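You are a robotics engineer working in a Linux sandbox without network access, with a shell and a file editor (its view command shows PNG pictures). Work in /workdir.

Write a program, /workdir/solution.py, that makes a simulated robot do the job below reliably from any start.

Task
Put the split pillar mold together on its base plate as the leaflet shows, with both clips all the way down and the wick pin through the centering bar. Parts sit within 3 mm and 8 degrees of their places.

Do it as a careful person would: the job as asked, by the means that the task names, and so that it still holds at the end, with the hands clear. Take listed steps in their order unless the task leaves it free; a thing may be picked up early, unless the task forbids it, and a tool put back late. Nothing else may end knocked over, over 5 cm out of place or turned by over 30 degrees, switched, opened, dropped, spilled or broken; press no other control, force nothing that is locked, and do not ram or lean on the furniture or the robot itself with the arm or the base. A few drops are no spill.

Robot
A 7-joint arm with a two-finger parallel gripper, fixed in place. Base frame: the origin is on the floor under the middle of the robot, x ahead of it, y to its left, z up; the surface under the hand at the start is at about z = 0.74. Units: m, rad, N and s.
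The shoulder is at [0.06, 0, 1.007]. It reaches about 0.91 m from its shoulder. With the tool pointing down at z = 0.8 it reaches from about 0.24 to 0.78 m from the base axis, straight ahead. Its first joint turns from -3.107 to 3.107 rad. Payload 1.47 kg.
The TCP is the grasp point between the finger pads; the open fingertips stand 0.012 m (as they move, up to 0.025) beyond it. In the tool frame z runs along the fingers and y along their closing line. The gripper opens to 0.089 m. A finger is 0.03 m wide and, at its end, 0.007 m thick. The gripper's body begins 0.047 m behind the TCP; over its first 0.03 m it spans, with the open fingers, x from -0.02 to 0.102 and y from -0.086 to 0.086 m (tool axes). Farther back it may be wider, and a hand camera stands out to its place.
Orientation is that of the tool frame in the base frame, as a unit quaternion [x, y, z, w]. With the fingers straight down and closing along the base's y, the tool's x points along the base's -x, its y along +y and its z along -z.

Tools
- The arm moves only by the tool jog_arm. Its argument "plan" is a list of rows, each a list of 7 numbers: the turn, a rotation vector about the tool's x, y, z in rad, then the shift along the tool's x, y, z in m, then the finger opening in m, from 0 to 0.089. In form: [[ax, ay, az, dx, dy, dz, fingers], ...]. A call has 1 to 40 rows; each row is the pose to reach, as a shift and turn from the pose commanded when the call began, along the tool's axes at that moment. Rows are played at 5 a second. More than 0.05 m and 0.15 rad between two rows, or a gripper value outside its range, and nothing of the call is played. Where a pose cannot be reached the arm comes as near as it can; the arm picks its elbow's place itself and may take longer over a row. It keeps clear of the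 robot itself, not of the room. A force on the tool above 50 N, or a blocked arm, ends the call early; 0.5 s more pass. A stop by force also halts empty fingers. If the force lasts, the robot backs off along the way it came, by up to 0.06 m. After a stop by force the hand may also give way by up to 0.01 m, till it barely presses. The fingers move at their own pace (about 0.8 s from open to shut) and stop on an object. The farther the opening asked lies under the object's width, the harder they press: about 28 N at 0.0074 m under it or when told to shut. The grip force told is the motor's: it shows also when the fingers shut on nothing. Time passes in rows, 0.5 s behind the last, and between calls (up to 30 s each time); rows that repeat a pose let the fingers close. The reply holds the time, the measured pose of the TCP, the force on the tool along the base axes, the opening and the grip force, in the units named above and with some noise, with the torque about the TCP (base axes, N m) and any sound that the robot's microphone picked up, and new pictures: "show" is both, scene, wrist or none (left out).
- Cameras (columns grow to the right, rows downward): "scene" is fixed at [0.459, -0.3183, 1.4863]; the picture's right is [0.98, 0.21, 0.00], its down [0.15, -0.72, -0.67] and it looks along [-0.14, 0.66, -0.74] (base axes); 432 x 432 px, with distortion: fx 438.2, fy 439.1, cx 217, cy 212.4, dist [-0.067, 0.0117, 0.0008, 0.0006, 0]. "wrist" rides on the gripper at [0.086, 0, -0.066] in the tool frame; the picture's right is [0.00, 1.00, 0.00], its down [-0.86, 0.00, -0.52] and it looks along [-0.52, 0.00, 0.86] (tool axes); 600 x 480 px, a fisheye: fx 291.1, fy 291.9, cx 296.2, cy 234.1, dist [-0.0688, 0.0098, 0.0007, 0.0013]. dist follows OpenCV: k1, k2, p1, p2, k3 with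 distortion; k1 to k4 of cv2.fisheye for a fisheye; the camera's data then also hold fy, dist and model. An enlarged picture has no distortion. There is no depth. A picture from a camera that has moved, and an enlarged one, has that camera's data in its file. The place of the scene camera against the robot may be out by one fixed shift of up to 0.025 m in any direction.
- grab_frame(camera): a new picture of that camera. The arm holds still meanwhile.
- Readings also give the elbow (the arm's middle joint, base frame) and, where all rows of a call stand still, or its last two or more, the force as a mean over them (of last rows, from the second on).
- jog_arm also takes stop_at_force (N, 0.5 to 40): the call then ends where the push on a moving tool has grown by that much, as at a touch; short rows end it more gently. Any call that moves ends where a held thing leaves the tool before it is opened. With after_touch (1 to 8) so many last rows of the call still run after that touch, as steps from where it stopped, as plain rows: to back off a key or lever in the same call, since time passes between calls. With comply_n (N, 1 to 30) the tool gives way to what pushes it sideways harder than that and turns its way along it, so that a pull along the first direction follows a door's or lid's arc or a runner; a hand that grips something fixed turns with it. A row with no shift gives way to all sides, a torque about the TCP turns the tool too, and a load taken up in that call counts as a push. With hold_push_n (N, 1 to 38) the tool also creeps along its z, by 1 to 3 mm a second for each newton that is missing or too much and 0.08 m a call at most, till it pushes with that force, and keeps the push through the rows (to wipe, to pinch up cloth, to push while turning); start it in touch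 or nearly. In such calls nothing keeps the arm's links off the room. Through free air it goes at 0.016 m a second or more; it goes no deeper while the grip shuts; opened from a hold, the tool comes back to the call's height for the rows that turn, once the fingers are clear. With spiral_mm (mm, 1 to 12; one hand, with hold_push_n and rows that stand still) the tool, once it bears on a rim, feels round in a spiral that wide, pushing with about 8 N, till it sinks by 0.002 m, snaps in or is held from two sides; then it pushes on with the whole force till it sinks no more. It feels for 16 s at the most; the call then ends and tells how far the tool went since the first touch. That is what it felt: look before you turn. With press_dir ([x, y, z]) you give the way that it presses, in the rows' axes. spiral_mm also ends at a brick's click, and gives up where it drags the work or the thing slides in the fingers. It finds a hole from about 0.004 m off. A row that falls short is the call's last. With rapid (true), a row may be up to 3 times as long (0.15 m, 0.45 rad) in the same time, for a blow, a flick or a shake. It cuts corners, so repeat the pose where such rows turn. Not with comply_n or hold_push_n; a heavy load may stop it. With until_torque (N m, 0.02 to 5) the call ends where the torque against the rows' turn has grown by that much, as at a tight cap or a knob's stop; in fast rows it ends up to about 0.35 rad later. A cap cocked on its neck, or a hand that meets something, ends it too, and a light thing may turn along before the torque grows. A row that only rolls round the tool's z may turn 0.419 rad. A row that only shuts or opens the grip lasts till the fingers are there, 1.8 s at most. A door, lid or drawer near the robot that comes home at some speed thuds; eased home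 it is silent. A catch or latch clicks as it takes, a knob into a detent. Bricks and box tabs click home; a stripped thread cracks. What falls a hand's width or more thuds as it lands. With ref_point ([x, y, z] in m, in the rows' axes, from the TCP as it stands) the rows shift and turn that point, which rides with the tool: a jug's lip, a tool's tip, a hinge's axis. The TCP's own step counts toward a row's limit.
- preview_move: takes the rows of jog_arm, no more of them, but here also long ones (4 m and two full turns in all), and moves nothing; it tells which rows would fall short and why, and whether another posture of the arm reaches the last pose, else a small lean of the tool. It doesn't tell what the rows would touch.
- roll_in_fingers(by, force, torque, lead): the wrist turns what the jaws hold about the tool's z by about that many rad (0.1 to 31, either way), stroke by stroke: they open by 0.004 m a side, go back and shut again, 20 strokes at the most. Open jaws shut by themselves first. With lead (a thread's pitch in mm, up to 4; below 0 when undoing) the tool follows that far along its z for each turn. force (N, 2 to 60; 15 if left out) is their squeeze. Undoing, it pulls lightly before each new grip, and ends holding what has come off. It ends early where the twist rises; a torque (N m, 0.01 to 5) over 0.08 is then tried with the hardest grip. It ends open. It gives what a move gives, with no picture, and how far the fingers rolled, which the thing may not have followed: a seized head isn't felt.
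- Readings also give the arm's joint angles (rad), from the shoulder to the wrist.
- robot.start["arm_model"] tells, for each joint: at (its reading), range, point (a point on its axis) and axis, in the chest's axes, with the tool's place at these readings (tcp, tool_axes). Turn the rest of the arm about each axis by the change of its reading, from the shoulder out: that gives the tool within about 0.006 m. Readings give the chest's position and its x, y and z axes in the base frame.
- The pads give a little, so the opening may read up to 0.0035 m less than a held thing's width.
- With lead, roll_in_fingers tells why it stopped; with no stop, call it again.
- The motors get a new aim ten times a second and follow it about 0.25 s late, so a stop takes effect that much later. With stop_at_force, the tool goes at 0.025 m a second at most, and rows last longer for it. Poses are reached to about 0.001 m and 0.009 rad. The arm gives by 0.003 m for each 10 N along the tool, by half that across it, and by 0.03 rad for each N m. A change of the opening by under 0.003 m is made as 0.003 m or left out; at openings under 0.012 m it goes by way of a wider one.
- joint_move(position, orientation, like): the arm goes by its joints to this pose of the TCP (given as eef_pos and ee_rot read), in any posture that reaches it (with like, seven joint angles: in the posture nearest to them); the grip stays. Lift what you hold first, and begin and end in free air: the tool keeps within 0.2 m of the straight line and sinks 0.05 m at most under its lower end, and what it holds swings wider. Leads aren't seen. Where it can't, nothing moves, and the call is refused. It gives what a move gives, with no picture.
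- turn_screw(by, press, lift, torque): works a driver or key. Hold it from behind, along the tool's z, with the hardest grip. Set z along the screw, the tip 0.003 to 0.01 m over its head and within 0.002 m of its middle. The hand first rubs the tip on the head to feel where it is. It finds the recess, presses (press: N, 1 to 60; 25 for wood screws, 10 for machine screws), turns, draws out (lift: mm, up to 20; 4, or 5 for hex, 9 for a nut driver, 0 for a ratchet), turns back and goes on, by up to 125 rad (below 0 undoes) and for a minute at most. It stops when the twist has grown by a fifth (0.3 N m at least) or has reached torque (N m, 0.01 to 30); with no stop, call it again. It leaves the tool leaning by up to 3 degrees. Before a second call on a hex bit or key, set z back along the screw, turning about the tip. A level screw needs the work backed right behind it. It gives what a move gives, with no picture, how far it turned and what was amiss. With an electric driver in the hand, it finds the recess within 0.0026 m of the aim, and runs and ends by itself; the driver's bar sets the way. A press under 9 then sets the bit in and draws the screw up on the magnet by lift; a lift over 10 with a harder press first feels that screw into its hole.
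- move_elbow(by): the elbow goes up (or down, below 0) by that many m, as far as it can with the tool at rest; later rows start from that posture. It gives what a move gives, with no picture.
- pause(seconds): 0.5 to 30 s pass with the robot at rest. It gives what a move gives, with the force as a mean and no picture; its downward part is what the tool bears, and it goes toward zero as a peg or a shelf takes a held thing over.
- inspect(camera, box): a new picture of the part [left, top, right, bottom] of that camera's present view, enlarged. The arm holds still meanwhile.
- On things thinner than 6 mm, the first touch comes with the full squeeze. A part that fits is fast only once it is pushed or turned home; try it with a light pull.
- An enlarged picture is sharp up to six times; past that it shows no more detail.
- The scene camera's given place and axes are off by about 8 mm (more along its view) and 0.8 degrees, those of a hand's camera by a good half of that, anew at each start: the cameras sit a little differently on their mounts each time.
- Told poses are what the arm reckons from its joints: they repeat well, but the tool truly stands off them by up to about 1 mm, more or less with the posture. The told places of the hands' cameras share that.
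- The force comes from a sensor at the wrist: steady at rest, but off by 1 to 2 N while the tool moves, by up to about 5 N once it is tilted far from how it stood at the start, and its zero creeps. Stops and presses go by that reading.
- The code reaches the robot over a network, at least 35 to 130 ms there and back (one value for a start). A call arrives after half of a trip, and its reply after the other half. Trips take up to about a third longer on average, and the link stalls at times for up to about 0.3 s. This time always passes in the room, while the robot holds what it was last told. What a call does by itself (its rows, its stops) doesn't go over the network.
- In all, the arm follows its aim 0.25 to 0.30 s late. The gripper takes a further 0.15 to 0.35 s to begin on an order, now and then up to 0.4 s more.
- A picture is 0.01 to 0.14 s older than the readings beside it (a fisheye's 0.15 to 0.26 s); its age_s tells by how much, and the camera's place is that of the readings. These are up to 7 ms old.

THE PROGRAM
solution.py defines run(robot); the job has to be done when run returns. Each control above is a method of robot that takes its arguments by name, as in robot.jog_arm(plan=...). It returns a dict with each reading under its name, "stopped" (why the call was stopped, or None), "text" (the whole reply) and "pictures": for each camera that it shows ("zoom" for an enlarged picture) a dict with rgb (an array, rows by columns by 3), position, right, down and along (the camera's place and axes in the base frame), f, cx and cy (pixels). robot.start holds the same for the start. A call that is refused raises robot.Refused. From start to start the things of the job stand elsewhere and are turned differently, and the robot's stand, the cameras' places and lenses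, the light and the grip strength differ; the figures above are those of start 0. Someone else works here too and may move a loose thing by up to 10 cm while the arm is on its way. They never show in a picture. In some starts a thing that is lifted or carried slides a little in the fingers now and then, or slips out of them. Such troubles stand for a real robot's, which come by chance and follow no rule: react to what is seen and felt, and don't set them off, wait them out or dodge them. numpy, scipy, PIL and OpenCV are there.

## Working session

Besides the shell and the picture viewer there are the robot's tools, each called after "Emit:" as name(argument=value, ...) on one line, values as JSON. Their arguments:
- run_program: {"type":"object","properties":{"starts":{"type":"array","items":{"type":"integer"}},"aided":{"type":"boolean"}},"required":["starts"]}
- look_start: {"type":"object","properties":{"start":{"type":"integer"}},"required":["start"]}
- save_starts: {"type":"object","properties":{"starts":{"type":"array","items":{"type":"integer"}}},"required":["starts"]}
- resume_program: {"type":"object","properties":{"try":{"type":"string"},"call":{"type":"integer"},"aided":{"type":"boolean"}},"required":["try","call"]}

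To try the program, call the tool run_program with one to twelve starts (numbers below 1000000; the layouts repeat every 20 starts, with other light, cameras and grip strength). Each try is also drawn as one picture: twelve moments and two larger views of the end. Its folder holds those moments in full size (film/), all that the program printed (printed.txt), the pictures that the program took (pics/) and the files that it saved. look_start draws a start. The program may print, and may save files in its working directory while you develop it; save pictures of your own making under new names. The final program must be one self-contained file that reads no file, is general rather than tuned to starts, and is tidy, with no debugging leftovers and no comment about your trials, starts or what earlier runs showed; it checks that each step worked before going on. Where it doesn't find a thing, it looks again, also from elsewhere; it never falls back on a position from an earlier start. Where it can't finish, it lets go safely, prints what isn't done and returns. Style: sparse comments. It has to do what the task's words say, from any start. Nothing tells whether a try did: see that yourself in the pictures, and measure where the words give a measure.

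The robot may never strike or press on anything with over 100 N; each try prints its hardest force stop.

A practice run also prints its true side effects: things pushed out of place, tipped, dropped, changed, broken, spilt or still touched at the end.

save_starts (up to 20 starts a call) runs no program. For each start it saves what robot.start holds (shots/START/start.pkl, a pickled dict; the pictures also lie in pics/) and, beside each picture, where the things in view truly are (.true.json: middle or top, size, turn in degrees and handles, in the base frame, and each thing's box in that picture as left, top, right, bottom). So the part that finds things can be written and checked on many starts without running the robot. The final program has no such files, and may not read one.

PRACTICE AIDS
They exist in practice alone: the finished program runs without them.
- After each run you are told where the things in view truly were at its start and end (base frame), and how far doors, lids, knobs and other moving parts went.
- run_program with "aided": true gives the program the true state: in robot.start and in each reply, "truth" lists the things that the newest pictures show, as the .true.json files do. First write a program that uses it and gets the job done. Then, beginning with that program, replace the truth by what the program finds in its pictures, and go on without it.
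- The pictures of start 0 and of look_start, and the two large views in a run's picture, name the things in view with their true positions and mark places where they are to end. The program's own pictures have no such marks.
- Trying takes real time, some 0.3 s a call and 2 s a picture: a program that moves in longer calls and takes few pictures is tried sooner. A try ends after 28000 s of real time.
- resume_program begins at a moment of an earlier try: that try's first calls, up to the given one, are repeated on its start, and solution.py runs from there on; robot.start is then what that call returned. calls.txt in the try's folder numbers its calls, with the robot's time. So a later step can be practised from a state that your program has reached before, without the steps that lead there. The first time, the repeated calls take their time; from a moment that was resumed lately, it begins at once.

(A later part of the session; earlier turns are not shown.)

View /workdir/view/b.png

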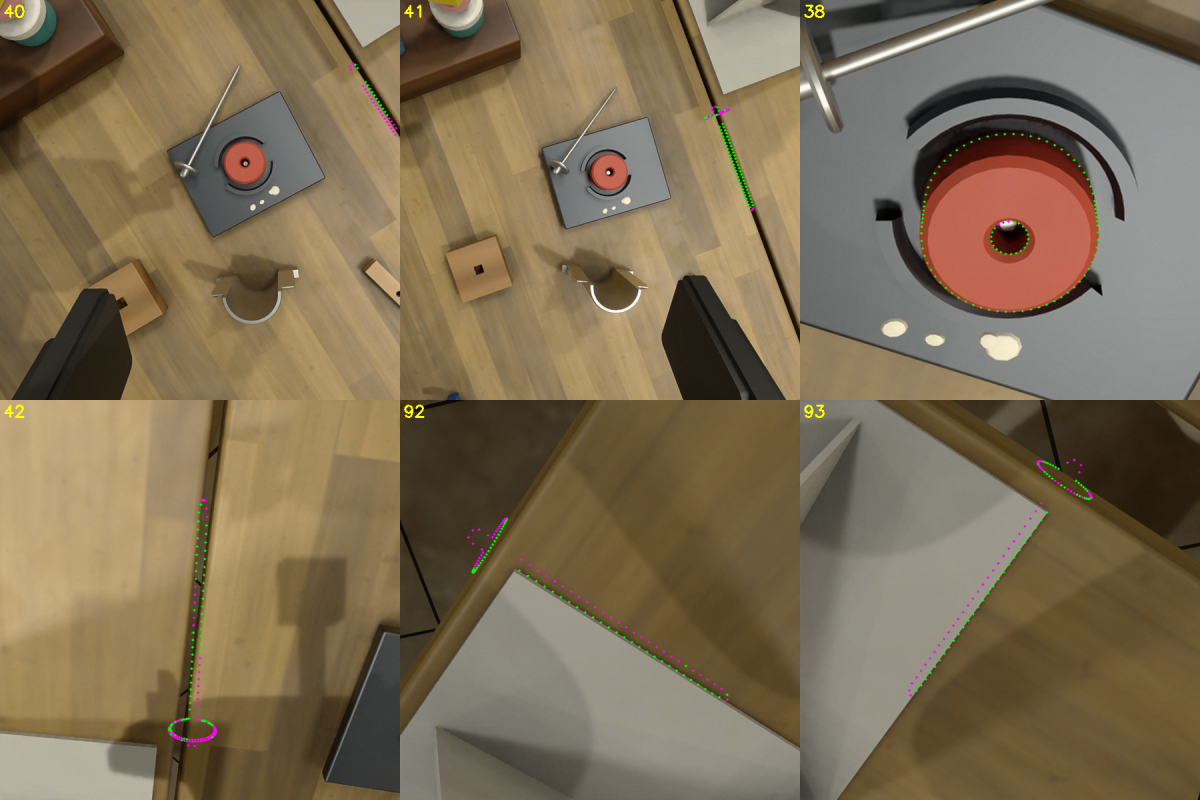

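View /workdir/view/a.png

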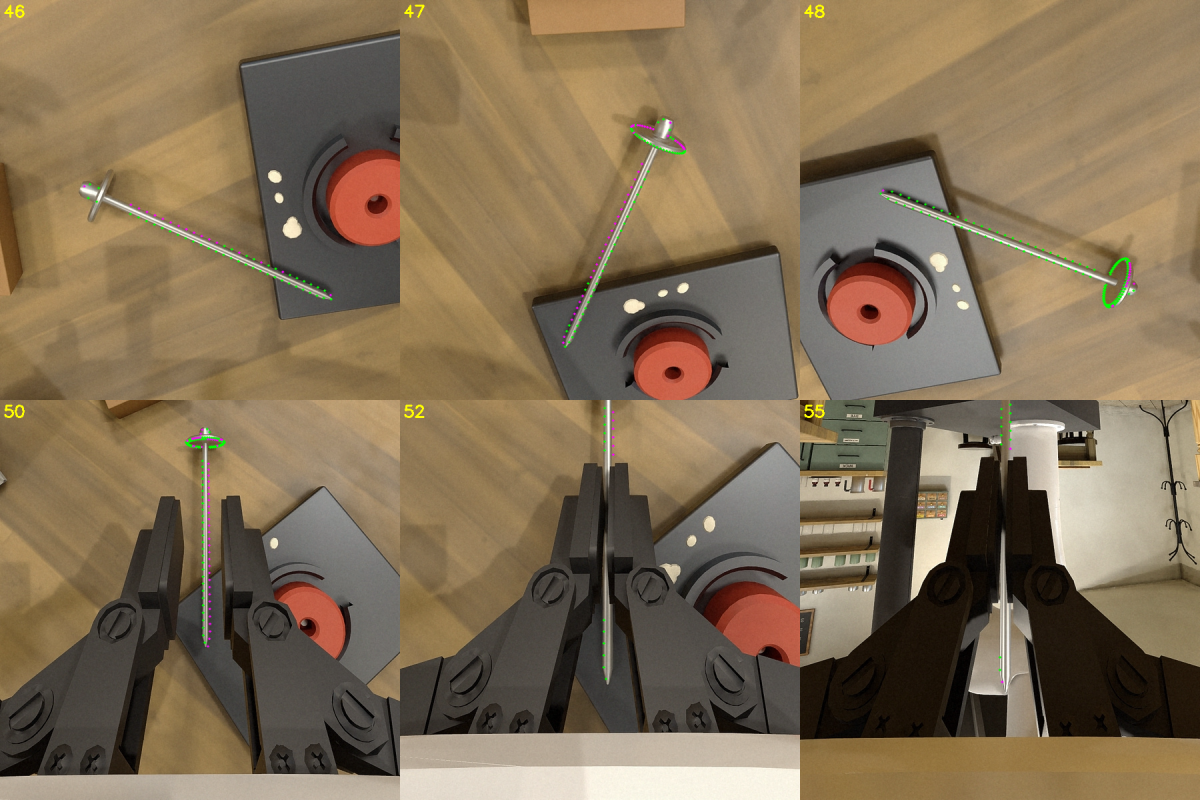

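```bash
cd /workdir/dev; wc -l p*.py; cat build.sh; cat p1_core.py p2_fit.py
```

```text
  131 p1_core.py
  155 p2_fit.py
  189 p3_shapes.py
  231 p4_arm.py
  178 p5_find.py
  142 p6_parts.py
  264 p7_bench.py
  193 p8_plan.py
  303 p9_job.py
 1786 total
#!/bin/bash
cd /workdir/dev
if [ "$1" = final ]; then cat p[0-9]_*.py > ../solution.py
elif [ "$1" = inj ]; then (cat p[0-9]_*.py dbg.py inj.py; echo "$2") > ../solution.py
else cat p[0-9]_*.py dbg.py > ../solution.py; fi
python3 -m py_compile ../solution.py && wc -l ../solution.py
"""Assembles the split pillar mold: seal, wick pin, two halves, two clips, collar, centering bar."""
from copy import copy
from itertools import product

import cv2
import numpy as np
from scipy.ndimage import gaussian_filter1d, maximum_filter1d, minimum_filter1d
from scipy.spatial import cKDTree
from scipy.spatial.transform import Rotation

MM = 1e-3
PI = np.pi
UP = np.array([0.0, 0.0, 1.0])
TABLE = 0.74


# ---------------------------------------------------------------- poses

def pose(p=(0, 0, 0), R=None):
    T = np.eye(4)
    T[:3, 3] = p
    if R is not None:
        T[:3, :3] = R
    return T


def turn(v):
    return cv2.Rodrigues(np.asarray(v, float))[0]


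def rotvec(R):
    return Rotation.from_matrix(R[:3, :3]).as_rotvec()


def upright(x, y, z, yaw):
    return pose((x, y, z), turn((0, 0, yaw)))


def nudge(v):
    return pose(v[:3], turn(v[3:6]))


def inv(T):
    return pose(-T[:3, :3].T @ T[:3, 3], T[:3, :3].T)


def apply(T, P):
    return np.asarray(P, float) @ T[:3, :3].T + T[:3, 3]


def shifted(T, d):
    return pose(T[:3, 3] + d, T[:3, :3])


def about(p, D):
    """The motion D, taken about the point p."""
    return pose(p) @ D @ pose(-np.asarray(p, float))


def apart(A, B):
    return np.linalg.norm((A - B)[:2, 3])


def yaw_of(T):
    return np.arctan2(T[1, 0] - T[0, 1], T[0, 0] + T[1, 1])


def wrap(a):
    return (a + PI) % (2 * PI) - PI


def hand(p, heading, pitch=0.0):
    """Tool pose with the fingers down and the camera looking along `heading`."""
    return pose(p, turn((0, 0, heading)) @ turn((0, pitch, 0)) @ np.diag([-1.0, 1.0, -1.0]))


def heading_of(T):
    return np.arctan2(-T[0, 1], T[1, 1])


# ---------------------------------------------------------------- pictures

class View:
    """A picture, the told pose of its camera and the pose and opening of the hand."""

    def __init__(self, pic, tool=None, opening=None):
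        self.rgb = np.ascontiguousarray(pic['rgb'], np.uint8)
        self.h, self.w = self.rgb.shape[:2]
        self.f = np.array([pic['f'], pic.get('fy', pic['f'])], float)
        self.c = np.array([pic['cx'], pic['cy']], float)
        self.dist = pic.get('dist')
        self.fisheye = pic.get('model') == 'fisheye'
        axes = np.stack([pic['right'], pic['down'], pic['along']], 1)
        self.told = pose(pic['position'], Rotation.from_matrix(axes).as_matrix())
        self.cam = self.told
        self.tool = tool
        self.opening = opening

    def pixels(self, Q):
        x, y, z = Q[..., 0], Q[..., 1], Q[..., 2]
        k = self.dist
        if self.fisheye:
            r = np.hypot(x, y) + 1e-12
            a = np.arctan2(r, z)
            b = a * a
            s = a * (1 + b * (k[0] + b * (k[1] + b * (k[2] + b * k[3])))) / r
            u, v = x * s, y * s
        else:
            z = np.maximum(z, 1e-3)
            u, v = x / z, y / z
            if k is not None:
                b = np.minimum(u * u + v * v, 2.0)
                s = 1 + b * (k[0] + b * (k[1] + b * k[4]))
                u, v = (u * s + 2 * k[2] * u * v + k[3] * (b + 2 * u * u),
                        v * s + k[2] * (b + 2 * v * v) + 2 * k[3] * u * v)
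        return np.stack([u, v], -1) * self.f + self.c

    def project(self, P):
        return self.pixels(apply(inv(self.cam), P))

    def inside(self, uv, margin=2):
        ok = ((uv[..., 0] > margin) & (uv[..., 0] < self.w - 1 - margin)
              & (uv[..., 1] > margin) & (uv[..., 1] < self.h - 1 - margin))
        if self.fisheye:
            ok &= np.linalg.norm(uv - self.c, axis=-1) < 0.96 * self.f[0]
        return ok

    def sample(self, uv):
        uv = uv.astype(np.float32)
        return cv2.remap(self.rgb.astype(np.float32), uv[..., 0], uv[..., 1], cv2.INTER_LINEAR,
                         borderMode=cv2.BORDER_REPLICATE)


# ---------------------------------------------------------------- fitting outlines to pictures

def hull(Q):
    """Indices of the outline of camera-frame points, and that outline on the plane z = 1."""
    xy = (Q[:, :2] / np.maximum(Q[:, 2:], 1e-3)).astype(np.float32)
    idx = cv2.convexHull(xy, returnPoints=False)[:, 0]
    return idx, xy[idx].astype(float)


def covered(Q, corners, margin):
    """Which camera-frame points lie within the outline of the convex body with these corners."""
    if corners[:, 2].max() < 0.01:
        return np.zeros(len(Q), bool)
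    _, poly = hull(corners)
    side = np.roll(poly, -1, 0) - poly
    out = np.stack([side[:, 1], -side[:, 0]], 1) / (np.linalg.norm(side, axis=1, keepdims=True) + 1e-12)
    depth = np.maximum(Q[:, 2], 1e-3)
    gap = (Q[:, :2] / depth[:, None]) @ out.T - (poly * out).sum(1)
    return gap.max(1) < margin / depth


def spread(line, step):
    """Evenly spaced points along a polyline, with its direction at each."""
    side = np.diff(line, axis=0)
    length = np.linalg.norm(side, axis=1) + 1e-12
    ends = np.cumsum(length)
    n = max(1, int(round(ends[-1] / step)))
    s = (np.arange(n) + 0.5) * ends[-1] / n
    k = np.searchsorted(ends, s)
    way = side[k] / length[k, None]
    return line[k + 1] - way * (ends[k] - s)[:, None], way


def edge_points(shape, T, blockers=()):
    """Points on the visible edges of a shape at the pose T in the camera's frame."""
    bodies = [apply(T, b.corners) for b in shape.bodies]
    eye = inv(T)[:3, 3]
    found = []
    for i, body in enumerate(shape.bodies):
        if body.cue is None:
            continue
        idx, _ = hull(bodies[i])
        P, way = spread(body.corners[np.r_[idx, idx[0]]], shape.step)
        keep = (P[:, 2] < body.brim) | (eye[2] < body.brim + 0.02)
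        if body.where:
            keep &= body.where(P, way)
        for j in body.behind:
            keep &= ~covered(apply(T, P), bodies[j], 0.3 * MM)
        found.append((P[keep], way[keep], body.cue))
    for line in shape.lines:
        P, way = spread(line.points, line.step or shape.step)
        keep = (eye - P) @ line.facing > 0.05 * np.linalg.norm(eye - P, axis=1)
        for j in line.behind:
            keep &= ~covered(apply(T, P), bodies[j], 0.3 * MM)
        found.append((P[keep], way[keep], line.cue))
    P = np.vstack([f[0] for f in found])
    way = np.vstack([f[1] for f in found])
    cue = np.vstack([np.tile(f[2], (len(f[0]), 1)) for f in found])
    keep = apply(T, P)[:, 2] > 0.02
    for corners in blockers:
        keep &= ~covered(apply(T, P), corners, 1.0 * MM)
    return P[keep], way[keep], cue[keep]


class Edges:
    """Candidate edges in one picture, searched across the edges of a shape."""
    KEEP = 4

    def __init__(self, view, shape, T, reach, blockers=()):
        P, way, cue = edge_points(shape, T, blockers)
        uv = view.pixels(apply(T, P))
        along = view.pixels(apply(T, P + way * 0.2 * MM)) - uv
        size = np.linalg.norm(along, axis=1)
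        self.scale = view.f[0] / np.linalg.norm(apply(T, P), axis=1)
        ok = view.inside(uv, 4) & (size > 0.04 * MM * self.scale)
        self.view, self.P, self.uv, self.scale, cue = view, P[ok], uv[ok], self.scale[ok], cue[ok]
        self.count = int(ok.sum())
        if not self.count:
            return
        along = along[ok] / size[ok, None]
        self.normal = np.stack([along[:, 1], -along[:, 0]], 1)
        pitch = max(0.5, np.median(self.scale) * 0.08 * MM)
        half = int(np.ceil(reach * np.median(self.scale) / pitch)) + 7
        s = np.arange(-half, half + 1) * pitch
        grid = self.uv[:, None] + s[None, :, None] * self.normal[:, None]
        sideways = np.clip(self.scale * 0.25 * MM, 0.7, 2.5)[:, None, None] * along[:, None]
        profile = view.sample(np.concatenate([grid + k * sideways for k in (-2, -1, 0, 1, 2)]))
        profile = profile.reshape(5, self.count, len(s), 3).mean(0)
        slope = gaussian_filter1d(profile, 2.0, axis=1, order=1, mode='nearest') * 7
        slope /= gaussian_filter1d(profile, 6.0, axis=1, mode='nearest') + 12
        signed = -np.einsum('nsc,nc->ns', slope, cue)
        tint = slope - slope.mean(2, keepdims=True)
        plain = np.sqrt(0.5 * slope.mean(2) ** 2 + 2 * (tint ** 2).sum(2))
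        power = np.where(np.abs(cue).sum(1)[:, None] > 0, signed, plain)
        a, b, c = power[:, :-2], power[:, 1:-1], power[:, 2:]
        peak = np.where((b > a) & (b >= c) & (b > 0.035) & view.inside(grid[:, 1:-1]), b, 0)
        peak[:, :3] = peak[:, -3:] = 0
        best = np.argsort(-peak, axis=1)[:, :self.KEEP]
        rows = np.arange(self.count)[:, None]
        bend = np.minimum((a - 2 * b + c)[rows, best], -1e-9)
        self.offset = s[1:-1][best] + np.clip(0.5 * (a - c)[rows, best] / bend, -1, 1) * pitch
        power = peak[rows, best]
        self.weight = power / (power + 0.08) * np.sqrt(power / (power[:, :1] + 1e-9))

    def moved(self, T):
        return ((self.view.pixels(apply(T, self.P)) - self.uv) * self.normal).sum(1)

    def match(self, T, width):
        """Distance in metres from each point to its likeliest candidate, and that one's weight."""
        miss = (self.offset - self.moved(T)[:, None]) / self.scale[:, None]
        like = self.weight * np.exp(-0.5 * (miss / width) ** 2)
        rows, k = np.arange(self.count), like.argmax(1)
        return miss[rows, k], like[rows, k]


class Fit:
    """Moves the parameters x, from zero, until the shapes lie on the edges in the pictures.

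    sights(x) lists (view, shape, pose in the camera's frame, blockers); `play` is the
    expected size of each parameter; `reach` is how far the edges may lie off at first.
    """

    def __init__(self, sights, play, reach, fine=0.25 * MM):
        play = np.asarray(play, float)
        x = np.zeros(len(play))
        width = reach / 2
        for last in (False,) * 8 + (True,):
            last = last or width <= fine
            width = max(width, fine)
            edges = [Edges(v, s, T, 2.5 * width, b) for v, s, T, b in sights(x)]
            used = [i for i, e in enumerate(edges) if e.count]
            if not used:
                break
            for _ in range(6):
                now = sights(x)
                steps = [sights(x + d) for d in np.eye(len(x)) * 1e-5]
                J = np.vstack([np.stack([(edges[i].moved(s[i][2]) - edges[i].moved(now[i][2]))
                                         / edges[i].scale / 1e-5 for s in steps], 1) for i in used])
                miss, like = map(np.concatenate, zip(*[edges[i].match(now[i][2], width) for i in used]))
                W = like / (2 * width) ** 2
                info = J.T @ (J * W[:, None]) + np.diag(play ** -2.0)
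                dx = np.linalg.solve(info, J.T @ (W * miss) - x / play ** 2)
                x = x + dx
                if np.abs(J @ dx).max() < 0.05 * width:
                    break
            if last:
                break
            width *= 0.55
        self.x = x
        self.edges = edges
        self.hits = [e.match(s[2], 1.6 * fine)[1] if e.count else np.zeros(0) for e, s in zip(edges, sights(x))]
        self.count = sum(e.count for e in edges)
        self.score = float(np.concatenate(self.hits).mean()) if self.count else 0.0
```

```bash
cd /workdir/dev; cat p3_shapes.py p4_arm.py
```

```text
# ---------------------------------------------------------------- shapes (mm; origin under the middle)

ANY = np.zeros(3)
BLUER = np.array([-1.0, 0.0, 1.0])
REDDER = np.array([1.0, -1.0, 0.0])
LIGHTER = np.full(3, 0.25)


class Body:
    """A convex piece. Its outline is an edge, with the colour change `cue` towards its inside.

    Over the height `brim` it is left to the lines on the top face, when that is in view.
    """

    def __init__(self, corners, cue=None, behind=(), where=None, brim=np.inf):
        self.corners = np.asarray(corners, float) * MM
        self.cue, self.behind, self.where, self.brim = cue, behind, where, brim * MM


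class Line:
    """An edge on a face, with the colour change `cue` towards its right as seen from outside."""

    def __init__(self, points, cue, facing=UP, behind=(), step=None):
        self.points = np.asarray(points, float) * MM
        self.cue, self.facing, self.behind, self.step = cue, np.asarray(facing, float), behind, step


class Shape:
    def __init__(self, bodies, lines=(), step=2.0):
        self.bodies, self.lines, self.step = bodies, lines, step * MM
        self.corners = np.vstack([b.corners for b in bodies])
        self.middle = (self.corners.min(0) + self.corners.max(0)) / 2
        self.size = np.linalg.norm(self.corners - self.middle, axis=1).max()

    def lying(self, tip):
        """The pose on the table, with its middle over the origin, after the turn `tip` from upright."""
        T = pose(R=turn(tip))
        return shifted(T, np.r_[-apply(T, self.middle)[:2], TABLE - apply(T, self.corners)[:, 2].min()])


def arc(r, z, start=0.0, end=2 * PI, n=48):
    a = np.linspace(end, start, n + 1)
    return np.stack([r * np.cos(a), r * np.sin(a), np.full(n + 1, float(z))], 1)


def lathe(*profile, start=0.0, end=2 * PI):
    return np.vstack([arc(r, z, start, end) for r, z in profile])


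def box(xs, ys, zs, bevel=0.0):
    corners = np.array([(x, y, z) for x in xs for y in ys for z in zs], float)
    if not bevel:
        return corners
    inward = np.sign(corners.mean(0) - corners) * bevel
    return np.vstack([corners + inward * (1 - e) for e in np.eye(3)])


def loop(points, z):
    """A closed outline from its corners, given anticlockwise."""
    return [(x, y, z) for x, y in [*points, points[0]][::-1]]


def plate_shape():
    top = np.vstack([box((-64.35, 64.35), (-49.5, 49.5), (11.8,)), box((-63.15, 63.15), (-48.3, 48.3), (13,))])
    straight = lambda P, way: (np.abs(P[:, 0]) < 0.061) | (np.abs(P[:, 1]) < 0.046)
    return Shape([Body(top, BLUER, where=straight)], [Line(arc(2, 20), LIGHTER, step=0.8 * MM)], 3)


def seal_shape():
    return Shape([Body(lathe((18.25, 0), (20.2, 1.8), (20.2, 14), (18.25, 16)), REDDER)],
                 [Line(arc(4.25, 14.4), -LIGHTER, step=1.2 * MM), Line(arc(4.25, 1.6)[::-1], -LIGHTER, -UP, step=1.2 * MM)])


def pin_shape():
    return Shape([Body(lathe((2, 10), (2, 126), (0.7, 131.6)), ANY, where=lambda P, way: P[:, 2] > 0.02),
                  Body(lathe((13, 8), (13, 10))), Body(lathe((2, 0), (3, 1), (3, 8)), ANY, behind=(1,))],
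                 [Line(arc(12.22, 10), ANY, behind=(0,), step=1.5 * MM), Line(arc(12.93, 9.2), ANY, behind=(0,), step=1.5 * MM),
                  Line(arc(12.93, 8.5)[::-1], ANY, -UP, behind=(2,), step=1.5 * MM),
                  Line(arc(0.7, 131.6), LIGHTER, step=0.5 * MM)], 4)


def rim_shape():
    lines = [Line([(23.2 * s, 0, 99.7), (21.2 * s, 0, 99.7)][::s], BLUER, step=0.5 * MM) for s in (1, -1)]
    return Shape([Body(arc(24, 99.7, end=PI))], lines + [Line(arc(23.4, 99.7, end=PI), BLUER, step=1.5 * MM),
                                                         Line(arc(21.0, 99.7, end=PI)[::-1], BLUER, step=1.5 * MM)])


def half_shape():
    tube = Body(lathe((24.2, 0), (24.2, 99), (23.4, 99.7), end=PI), ANY, behind=(1, 2, 3, 4),
                where=lambda P, way: np.hypot(P[:, 0], P[:, 1]) > 0.0233, brim=98)
    flanges, feet, lines = [], [], rim_shape().lines
    for k, s in enumerate((1, -1)):
        flange = np.vstack([box((22 * s, 35.8 * s), (0, 5), (17.5, 75.5)), box((22 * s, 34.1 * s), (0, 1), (86.5,))])
        flanges.append(Body(flange, ANY, behind=(0, 3 + k), where=lambda P, way: np.abs(P[:, 0]) > 0.026))
        feet.append(Body(box((21.4 * s, 40.8 * s), (0, 8), (0, 17.5)), ANY, behind=(0, 1 + k),
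                         where=lambda P, way: np.abs(P[:, 0]) > 0.026, brim=17))
        ledge = [(25 * s, 8, 17.5), (40.8 * s, 8, 17.5), (40.8 * s, 0, 17.5), (37 * s, 0, 17.5)][::s]
        lines.append(Line(ledge, BLUER, behind=(0, 1 + k), step=1.2 * MM))
    return Shape([tube, *flanges, *feet], lines, 3)


def clip_shape():
    face = [(-6.35, -8.7), (6.35, -8.7), (6.35, 8.7), (-6.35, 8.7), (-6.35, 4.2), (-2.5, 4.2), (-2.5, 6.1),
            (3.3, 6.1), (3.3, -6.1), (-2.5, -6.1), (-2.5, -4.2), (-6.35, -4.2)]
    solid = lambda P, way: (P[:, 0] > -0.006) | (np.abs(P[:, 1]) > 0.004)
    bright = np.array([0, 0, 0.75])
    slot = [Line([(-6.35, 3.2 * s, 2), (-6.35, 3.2 * s, 56)][::-s], bright, (-1, 0, 0)) for s in (1, -1)]
    return Shape([Body(box((-6.35, 6.35), (-8.7, 8.7), (0, 57.8)), BLUER, where=solid)],
                 [Line(loop(face, 57.8), bright, step=1.0 * MM), Line(loop(face, 0)[::-1], bright, -UP, step=1.0 * MM),
                  *slot], 1.5)


def collar_shape():
    rims = [Line(arc(r, z)[::s], cue, UP * s, step=2.5 * MM)
            for r, cue in ((28.15, ANY), (25.15, -LIGHTER)) for z, s in ((27.5, 1), (0, -1))]
    return Shape([Body(lathe((28.25, 0), (28.25, 27.5)), REDDER, brim=27)], rims, 4)


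def throat_shape():
    """The narrowest ring inside the collar, which lies nearer to its lower end."""
    return Shape([Body(lathe((28.25, 0), (28.25, 27.5)))], [Line(arc(20.1, 10.7), ANY, UP * s) for s in (1, -1)])


def bar_shape():
    feet = [Body(box((30 * s, 39.8 * s), (-8, 8), (0, 8)), ANY, behind=(0,)) for s in (1, -1)]
    soles = [Line([(30 * s, -8 * s, 0), (30 * s, 8 * s, 0)], ANY, -UP, step=1.0 * MM) for s in (1, -1)]
    top = loop([(-39.8, -8), (39.8, -8), (39.8, 8), (-39.8, 8)], 16.7)
    return Shape([Body(box((-39.8, 39.8), (-8, 8), (8, 16.7)), ANY, behind=(1, 2), brim=16), *feet],
                 [*(Line(top[k:k + 2], ANY, step=(3.0 if k % 2 else 1.0) * MM) for k in range(4)),
                  Line(arc(2.95, 16.7), -LIGHTER, step=0.6 * MM),
                  Line(arc(2.95, 8)[::-1], -LIGHTER, -UP, step=0.6 * MM), *soles], 4)


def reach_of_fingers(opening):
    """How far the fingertips stand beyond the TCP; they swing forward as they shut."""
    return np.sqrt(0.055 ** 2 - (opening / 2 - 0.009) ** 2) - 0.030


def finger_bodies(opening):
    w, z = opening / 2 / MM, reach_of_fingers(opening) / MM
    bodies = []
    for s in (1, -1):
        bodies += [box((-15.5, 15.5), (s * w, s * (w + 7)), (z - 38, z)),
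                   box((-8, 8), (s * w, s * (w + 13)), (z - 45, z - 8)),
                   np.vstack([box((-13, 13), (s * w, s * (w + 20)), (z - 40,)),
                              box((-13, 13), (s * w, s * (w + 42)), (z - 60, z - 70))])]
    return [b * MM for b in bodies] + [box((-20, 20), (-50, 50), (-47, -70)) * MM]


def hand_boxes(opening):
    """The hand as boxes (low corner, high corner) in the tool's frame; the two fingers come first."""
    w, z = opening / 2 / MM, reach_of_fingers(opening) / MM
    boxes = [((-15, w, z - 45), (15, w + 13, z)), ((-15, -w - 13, z - 45), (15, -w, z)),
             ((-13, w, z - 75), (13, w + 42, z - 48)), ((-13, -w - 42, z - 75), (13, -w, z - 48)),
             ((-20, -50, -140), (20, 50, -47)), ((20, -30, -140), (115, 30, -55)),
             ((-55, -30, -140), (-20, 30, -100))]
    return np.array(boxes) * MM


def hand_corners(opening):
    """The corners of the hand's boxes, of the fingers first."""
    return np.vstack([box(*zip(low, high)) for low, high in hand_boxes(opening)])


def lattice(low, high, pitch):
    """Points that fill a box, its corners among them."""
    axes = [np.linspace(a, b, 1 + int(np.ceil((b - a) / pitch))) for a, b in zip(low, high)]
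    return np.stack(np.meshgrid(*axes), -1).reshape(-1, 3)


def columns(shape, T):
    """Points on the upright walls that rise from the table to the outline of each piece of a shape."""
    points = []
    for body in shape.bodies:
        corners = apply(T, body.corners)
        outline = cv2.convexHull(corners[:, :2].astype(np.float32))[:, 0]
        rim, _ = spread(np.vstack([outline, outline[:1]]), 0.007)
        points += [np.c_[rim, np.full(len(rim), z)] for z in np.arange(corners[:, 2].max(), TABLE - 0.015, -0.015)]
    return np.vstack(points)


def clearance(points, H, boxes):
    """The distance between these points and the boxes of a hand at the pose H."""
    Q = apply(inv(H), points)
    Q = Q[np.linalg.norm(Q, axis=1) < 0.2][:, None]
    out = np.maximum(np.maximum(boxes[:, 0] - Q, Q - boxes[:, 1]), 0)
    return np.linalg.norm(out, axis=2).min(initial=0.1)


# ---------------------------------------------------------------- the arm

OPEN = 0.089


class GiveUp(Exception):
    pass


class Slipped(Exception):
    pass


def leaning(T):
    return T[2, 2] > -0.8


def paced(path):
    """Poses along a path, 2 cm or 0.11 rad apart."""
    moves = [np.r_[D[:3, 3], rotvec(D)] for D in (inv(A) @ B for A, B in zip(path, path[1:]))]
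    effort = np.cumsum([0] + [max(np.linalg.norm(v[:3]) / 0.02, np.linalg.norm(v[3:]) / 0.11, 1e-6) for v in moves])
    marks = np.interp(np.linspace(0, effort[-1], 2 + int(effort[-1]))[1:-1], effort, np.arange(len(path)))
    return [path[int(m)] @ nudge(moves[int(m)] * (m % 1)) for m in marks] + [path[-1]]


class Chain:
    """The arm's kinematics."""
    SPARE = np.array([[0.15, 0.15, 0.15, 0.35, 0.15, 0.15, 0.15], [-0.15, -0.15, -0.15, -0.1, -0.15, -0.15, -0.15]])

    def __init__(self, start):
        model = start['arm_model']
        chest = pose(start['chest position'], np.transpose(start['chest axes']))
        self.rest = np.array(model['at'])
        self.axes = np.array(model['axis']) @ chest[:3, :3].T
        self.axes /= np.linalg.norm(self.axes, axis=1, keepdims=True)
        self.points = apply(chest, model['point'])
        self.tool = chest @ pose(model['tcp'], Rotation.from_matrix(np.transpose(model['tool_axes'])).as_matrix())
        self.low, self.high = np.transpose(model['range']) + self.SPARE
        self.shoulder = self.points[0]

    def azimuth(self, p):
        return np.arctan2(p[1] - self.shoulder[1], p[0] - self.shoulder[0])

    def radius(self, p):
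        return np.hypot(p[0] - self.shoulder[0], p[1] - self.shoulder[1])

    def around(self, azimuth, radius, z):
        return np.r_[self.shoulder[:2] + radius * np.array([np.cos(azimuth), np.sin(azimuth)]), z]

    def joints(self, q):
        """The pose of the tool, and each joint's axis with a point on it."""
        T = np.eye(4)
        axes, points = np.zeros((2, 7, 3))
        for i in range(7):
            axes[i], points[i] = T[:3, :3] @ self.axes[i], apply(T, self.points[i])
            R = turn(self.axes[i] * (q[i] - self.rest[i]))
            T = T @ pose(self.points[i] - R @ self.points[i], R)
        return T @ self.tool, axes, points

    def forward(self, q):
        T, axes, points = self.joints(q)
        return T, np.hstack([np.cross(axes, T[:3, 3] - points), 0.2 * axes]).T

    def underside(self, q):
        """Points under the forearm and the wrist."""
        T, axes, points = self.joints(q)
        core = np.vstack([np.linspace(points[3], points[5], 6), points[5] + np.outer((-0.05, 0.05), axes[5]),
                          points[6] - np.outer((0, 0.05, 0.1), T[:3, 2])])
        return np.vstack([core + d for d in box((-0.025, 0.025), (-0.025, 0.025), (-0.05,))])

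    def solve(self, T):
        """Joint angles for a tool pose, with the elbow up and room to every limit, or None."""
        az = self.azimuth(T[:3, 3])
        roll = wrap(az - heading_of(T) - PI)
        q = self.refine(T, np.array([az, 0.1, 0, 1.7, 0, 1.3, roll]))
        if q is None and abs(roll) > 2.6:
            s = -np.sign(roll)
            q = self.refine(T, np.array([az + 1.2 * s, -0.6, -0.9 * s, 2.1, -0.5 * s, 1.4, -2.5 * s]))
        return q

    def refine(self, T, seed):
        q = np.clip(seed, self.low, self.high)
        even = np.diag([0, 0, 1, 0, 1, 0, 0]) * 1e-5 + np.eye(7) * 1e-7
        for _ in range(40):
            X, J = self.forward(q)
            miss = np.r_[T[:3, 3] - X[:3, 3], 0.2 * cv2.Rodrigues(T[:3, :3] @ X[:3, :3].T)[0][:, 0]]
            A, b = J.T @ J + even, J.T @ miss - even @ q
            dq = np.linalg.solve(A, b)
            stuck = ((q <= self.low) & (dq < 0)) | ((q >= self.high) & (dq > 0))
            dq = np.linalg.solve(A + np.diag(stuck * 1e3), b)
            q = np.clip(q + dq * min(1, 0.3 / (np.abs(dq).max() + 1e-9)), self.low, self.high)
            if np.abs(dq).max() < 2e-3:
                break
        return q if np.linalg.norm(miss) < 1.5 * MM else None


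class Arm:
    """Moves the hand and takes pictures. `aim` is the last commanded pose, `holding` the width of what is held."""

    def __init__(self, robot):
        self.robot, self.now = robot, robot.start
        self.chain = Chain(robot.start)
        self.aim, self.grip, self.holding = self.tool, OPEN, None
        self.lens = View(robot.start['pictures']['wrist'])
        self.mount = inv(self.tool) @ self.lens.told

    @property
    def tool(self):
        return pose(self.now['eef_pos'], Rotation.from_quat(self.now['ee_rot']).as_matrix())

    @property
    def force(self):
        return np.array(self.now['ft_force'])

    @property
    def opening(self):
        return self.now['opening']

    def heed(self, reply):
        """Takes in a reply. Returns whether its call ran to its end."""
        self.now = reply
        if self.holding and (self.opening < self.holding - 0.003 or 'left the tool' in (reply['stopped'] or '')):
            self.aim, self.holding = self.tool, None
            raise Slipped
        return not reply['stopped']

    def play(self, path, **options):
        """Passes through these poses in one call. Returns whether it got to the last."""
        steps = [inv(self.aim) @ T for T in path]
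        rows = [[*map(float, rotvec(D)), *map(float, D[:3, 3]), self.grip] for D in steps]
        done = self.heed(self.robot.jog_arm(plan=rows, **options))
        T = path[-1]
        way = T[:3, 3] - self.aim[:3, 3]
        if not done and np.linalg.norm(way) > 1e-6:
            share = np.clip((self.tool[:3, 3] - self.aim[:3, 3]) @ way / (way @ way), 0, 1)
            T = self.aim @ nudge(np.r_[steps[-1][:3, 3], rotvec(steps[-1])] * share)
        astray = np.linalg.norm(self.tool[:3, 3] - T[:3, 3]) > 0.012 and np.linalg.norm(self.force) < 10
        if astray or 'now the measured one' in self.now['text'] or 'out of reach' in self.now['text']:
            T, done = self.tool, False
        self.aim = T
        return done

    def move(self, T=None, grip=None, step=0.04, hold=1, **options):
        """Goes straight to T. Returns whether the move ran to its end."""
        if T is not None and leaning(T) and np.linalg.norm((T - self.aim)[:3, 3]) > 0.035 and not options:
            if not self.follow(paced([self.aim, T])):
                return False
        D = np.eye(4) if T is None else inv(self.aim) @ T
        if grip is not None:
            self.grip, self.holding = float(grip), None
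        v = np.r_[D[:3, 3], rotvec(D)]
        n = int(np.clip(np.ceil(max(np.linalg.norm(v[:3]) / step, np.linalg.norm(v[3:]) / 0.12)), 1, 40 - hold))
        return self.play([self.aim @ nudge(v * min(k, n) / n) for k in range(1, n + hold + 1)], **options)

    def follow(self, path):
        """Passes through any number of poses. Returns whether it got to the last.

        A hand that leans far goes by the joints, since jogging would let the elbow drift down.
        """
        if any(map(leaning, path)):
            for T in path[::-3][::-1]:
                q = self.chain.refine(T, np.array(self.now['joint angles']))
                if q is None or not self.jump(T, q):
                    return False
            return True
        while path:
            turned = [np.linalg.norm(rotvec(inv(self.aim) @ T)) > 1.8 for T in path[:40]]
            n = (turned + [True]).index(True)
            if not self.play(path[:n]):
                return False
            path = path[n:]
        return True

    def push(self, floor, limit, firm):
        """Pushes straight down in small steps, yielding sideways so that nothing is wedged.

        Ends at the force `limit`, or at `firm` once the TCP is down at `floor`. Returns the height over that.
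        """
        zero = self.force
        self.move(shifted(self.aim, UP * (floor - 0.003 - self.aim[2, 3])), step=0.001, stop_at_force=3)
        for _ in range(60):
            force, height = self.force - zero, self.tool[2, 3] - floor
            if force[2] > (firm if height < 0.0012 else limit) or height < -0.003:
                break
            if not self.move(shifted(self.aim, np.r_[force[:2] / 4500, -MM])):
                break
        return self.tool[2, 3] - floor

    def jump(self, T, q):
        """Goes by the joints to T, in the posture q. Returns whether it arrived, or None if that was refused."""
        try:
            done = self.heed(self.robot.joint_move(position=T[:3, 3].tolist(), like=q.tolist(),
                                                   orientation=Rotation.from_matrix(T[:3, :3]).as_quat().tolist()))
        except self.robot.Refused:
            return None
        self.aim = T if done else self.tool
        return done

    def travel(self, T):
        """Goes through free air to T, close to the straight line. Returns whether it arrived."""
        goal = self.chain.solve(T)
        if goal is None:
            return False
        begin, here = np.array(self.now['joint angles']), self.tool[:3, 3]
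        n = int(np.ceil(max(np.abs((goal - begin) / [0.7, 0.7, 0.7, 1.0, 1.0, 1.0, 3.0]).max(), 1e-3)))
        for k in range(1, n):
            q = begin + (goal - begin) * k / n
            p = here + (T[:3, 3] - here) * k / n
            p = self.chain.around(self.chain.azimuth(p), max(self.chain.radius(p), 0.28), p[2])
            W = pose(p, self.chain.forward(q)[0][:3, :3])
            q = self.chain.refine(W, q)
            if q is not None and self.jump(W, q) is False:
                return False
        return bool(self.jump(T, goal))

    def look(self, points, margin=0.01):
        """An enlarged picture from the hand of the region round these points."""
        self.lens.cam = self.tool @ self.mount
        points = np.atleast_2d(points)
        Q = apply(inv(self.lens.cam), np.vstack([points + d * margin for d in (*np.eye(3), *-np.eye(3))]))
        flat = np.clip(Q[:, :2] / np.maximum(Q[:, 2:], 0.02), -1.2, 1.2)
        middle = self.lens.pixels(np.r_[(flat.min(0) + flat.max(0)) / 2, 1])
        middle = np.clip(middle, 60, np.array([self.lens.w, self.lens.h]) - 60)
        room = min(*middle, self.lens.w - middle[0], self.lens.h - middle[1])
        half = np.clip(np.ptp(flat, axis=0).max() * self.lens.f[0] / 2, 45, room)
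        reply = self.robot.inspect(camera='wrist', box=[int(c) for c in (*(middle - half), *(middle + half))])
        view = View(reply['pictures']['zoom'], self.tool, self.opening)
        view.cam = self.lens.cam
        return view
```

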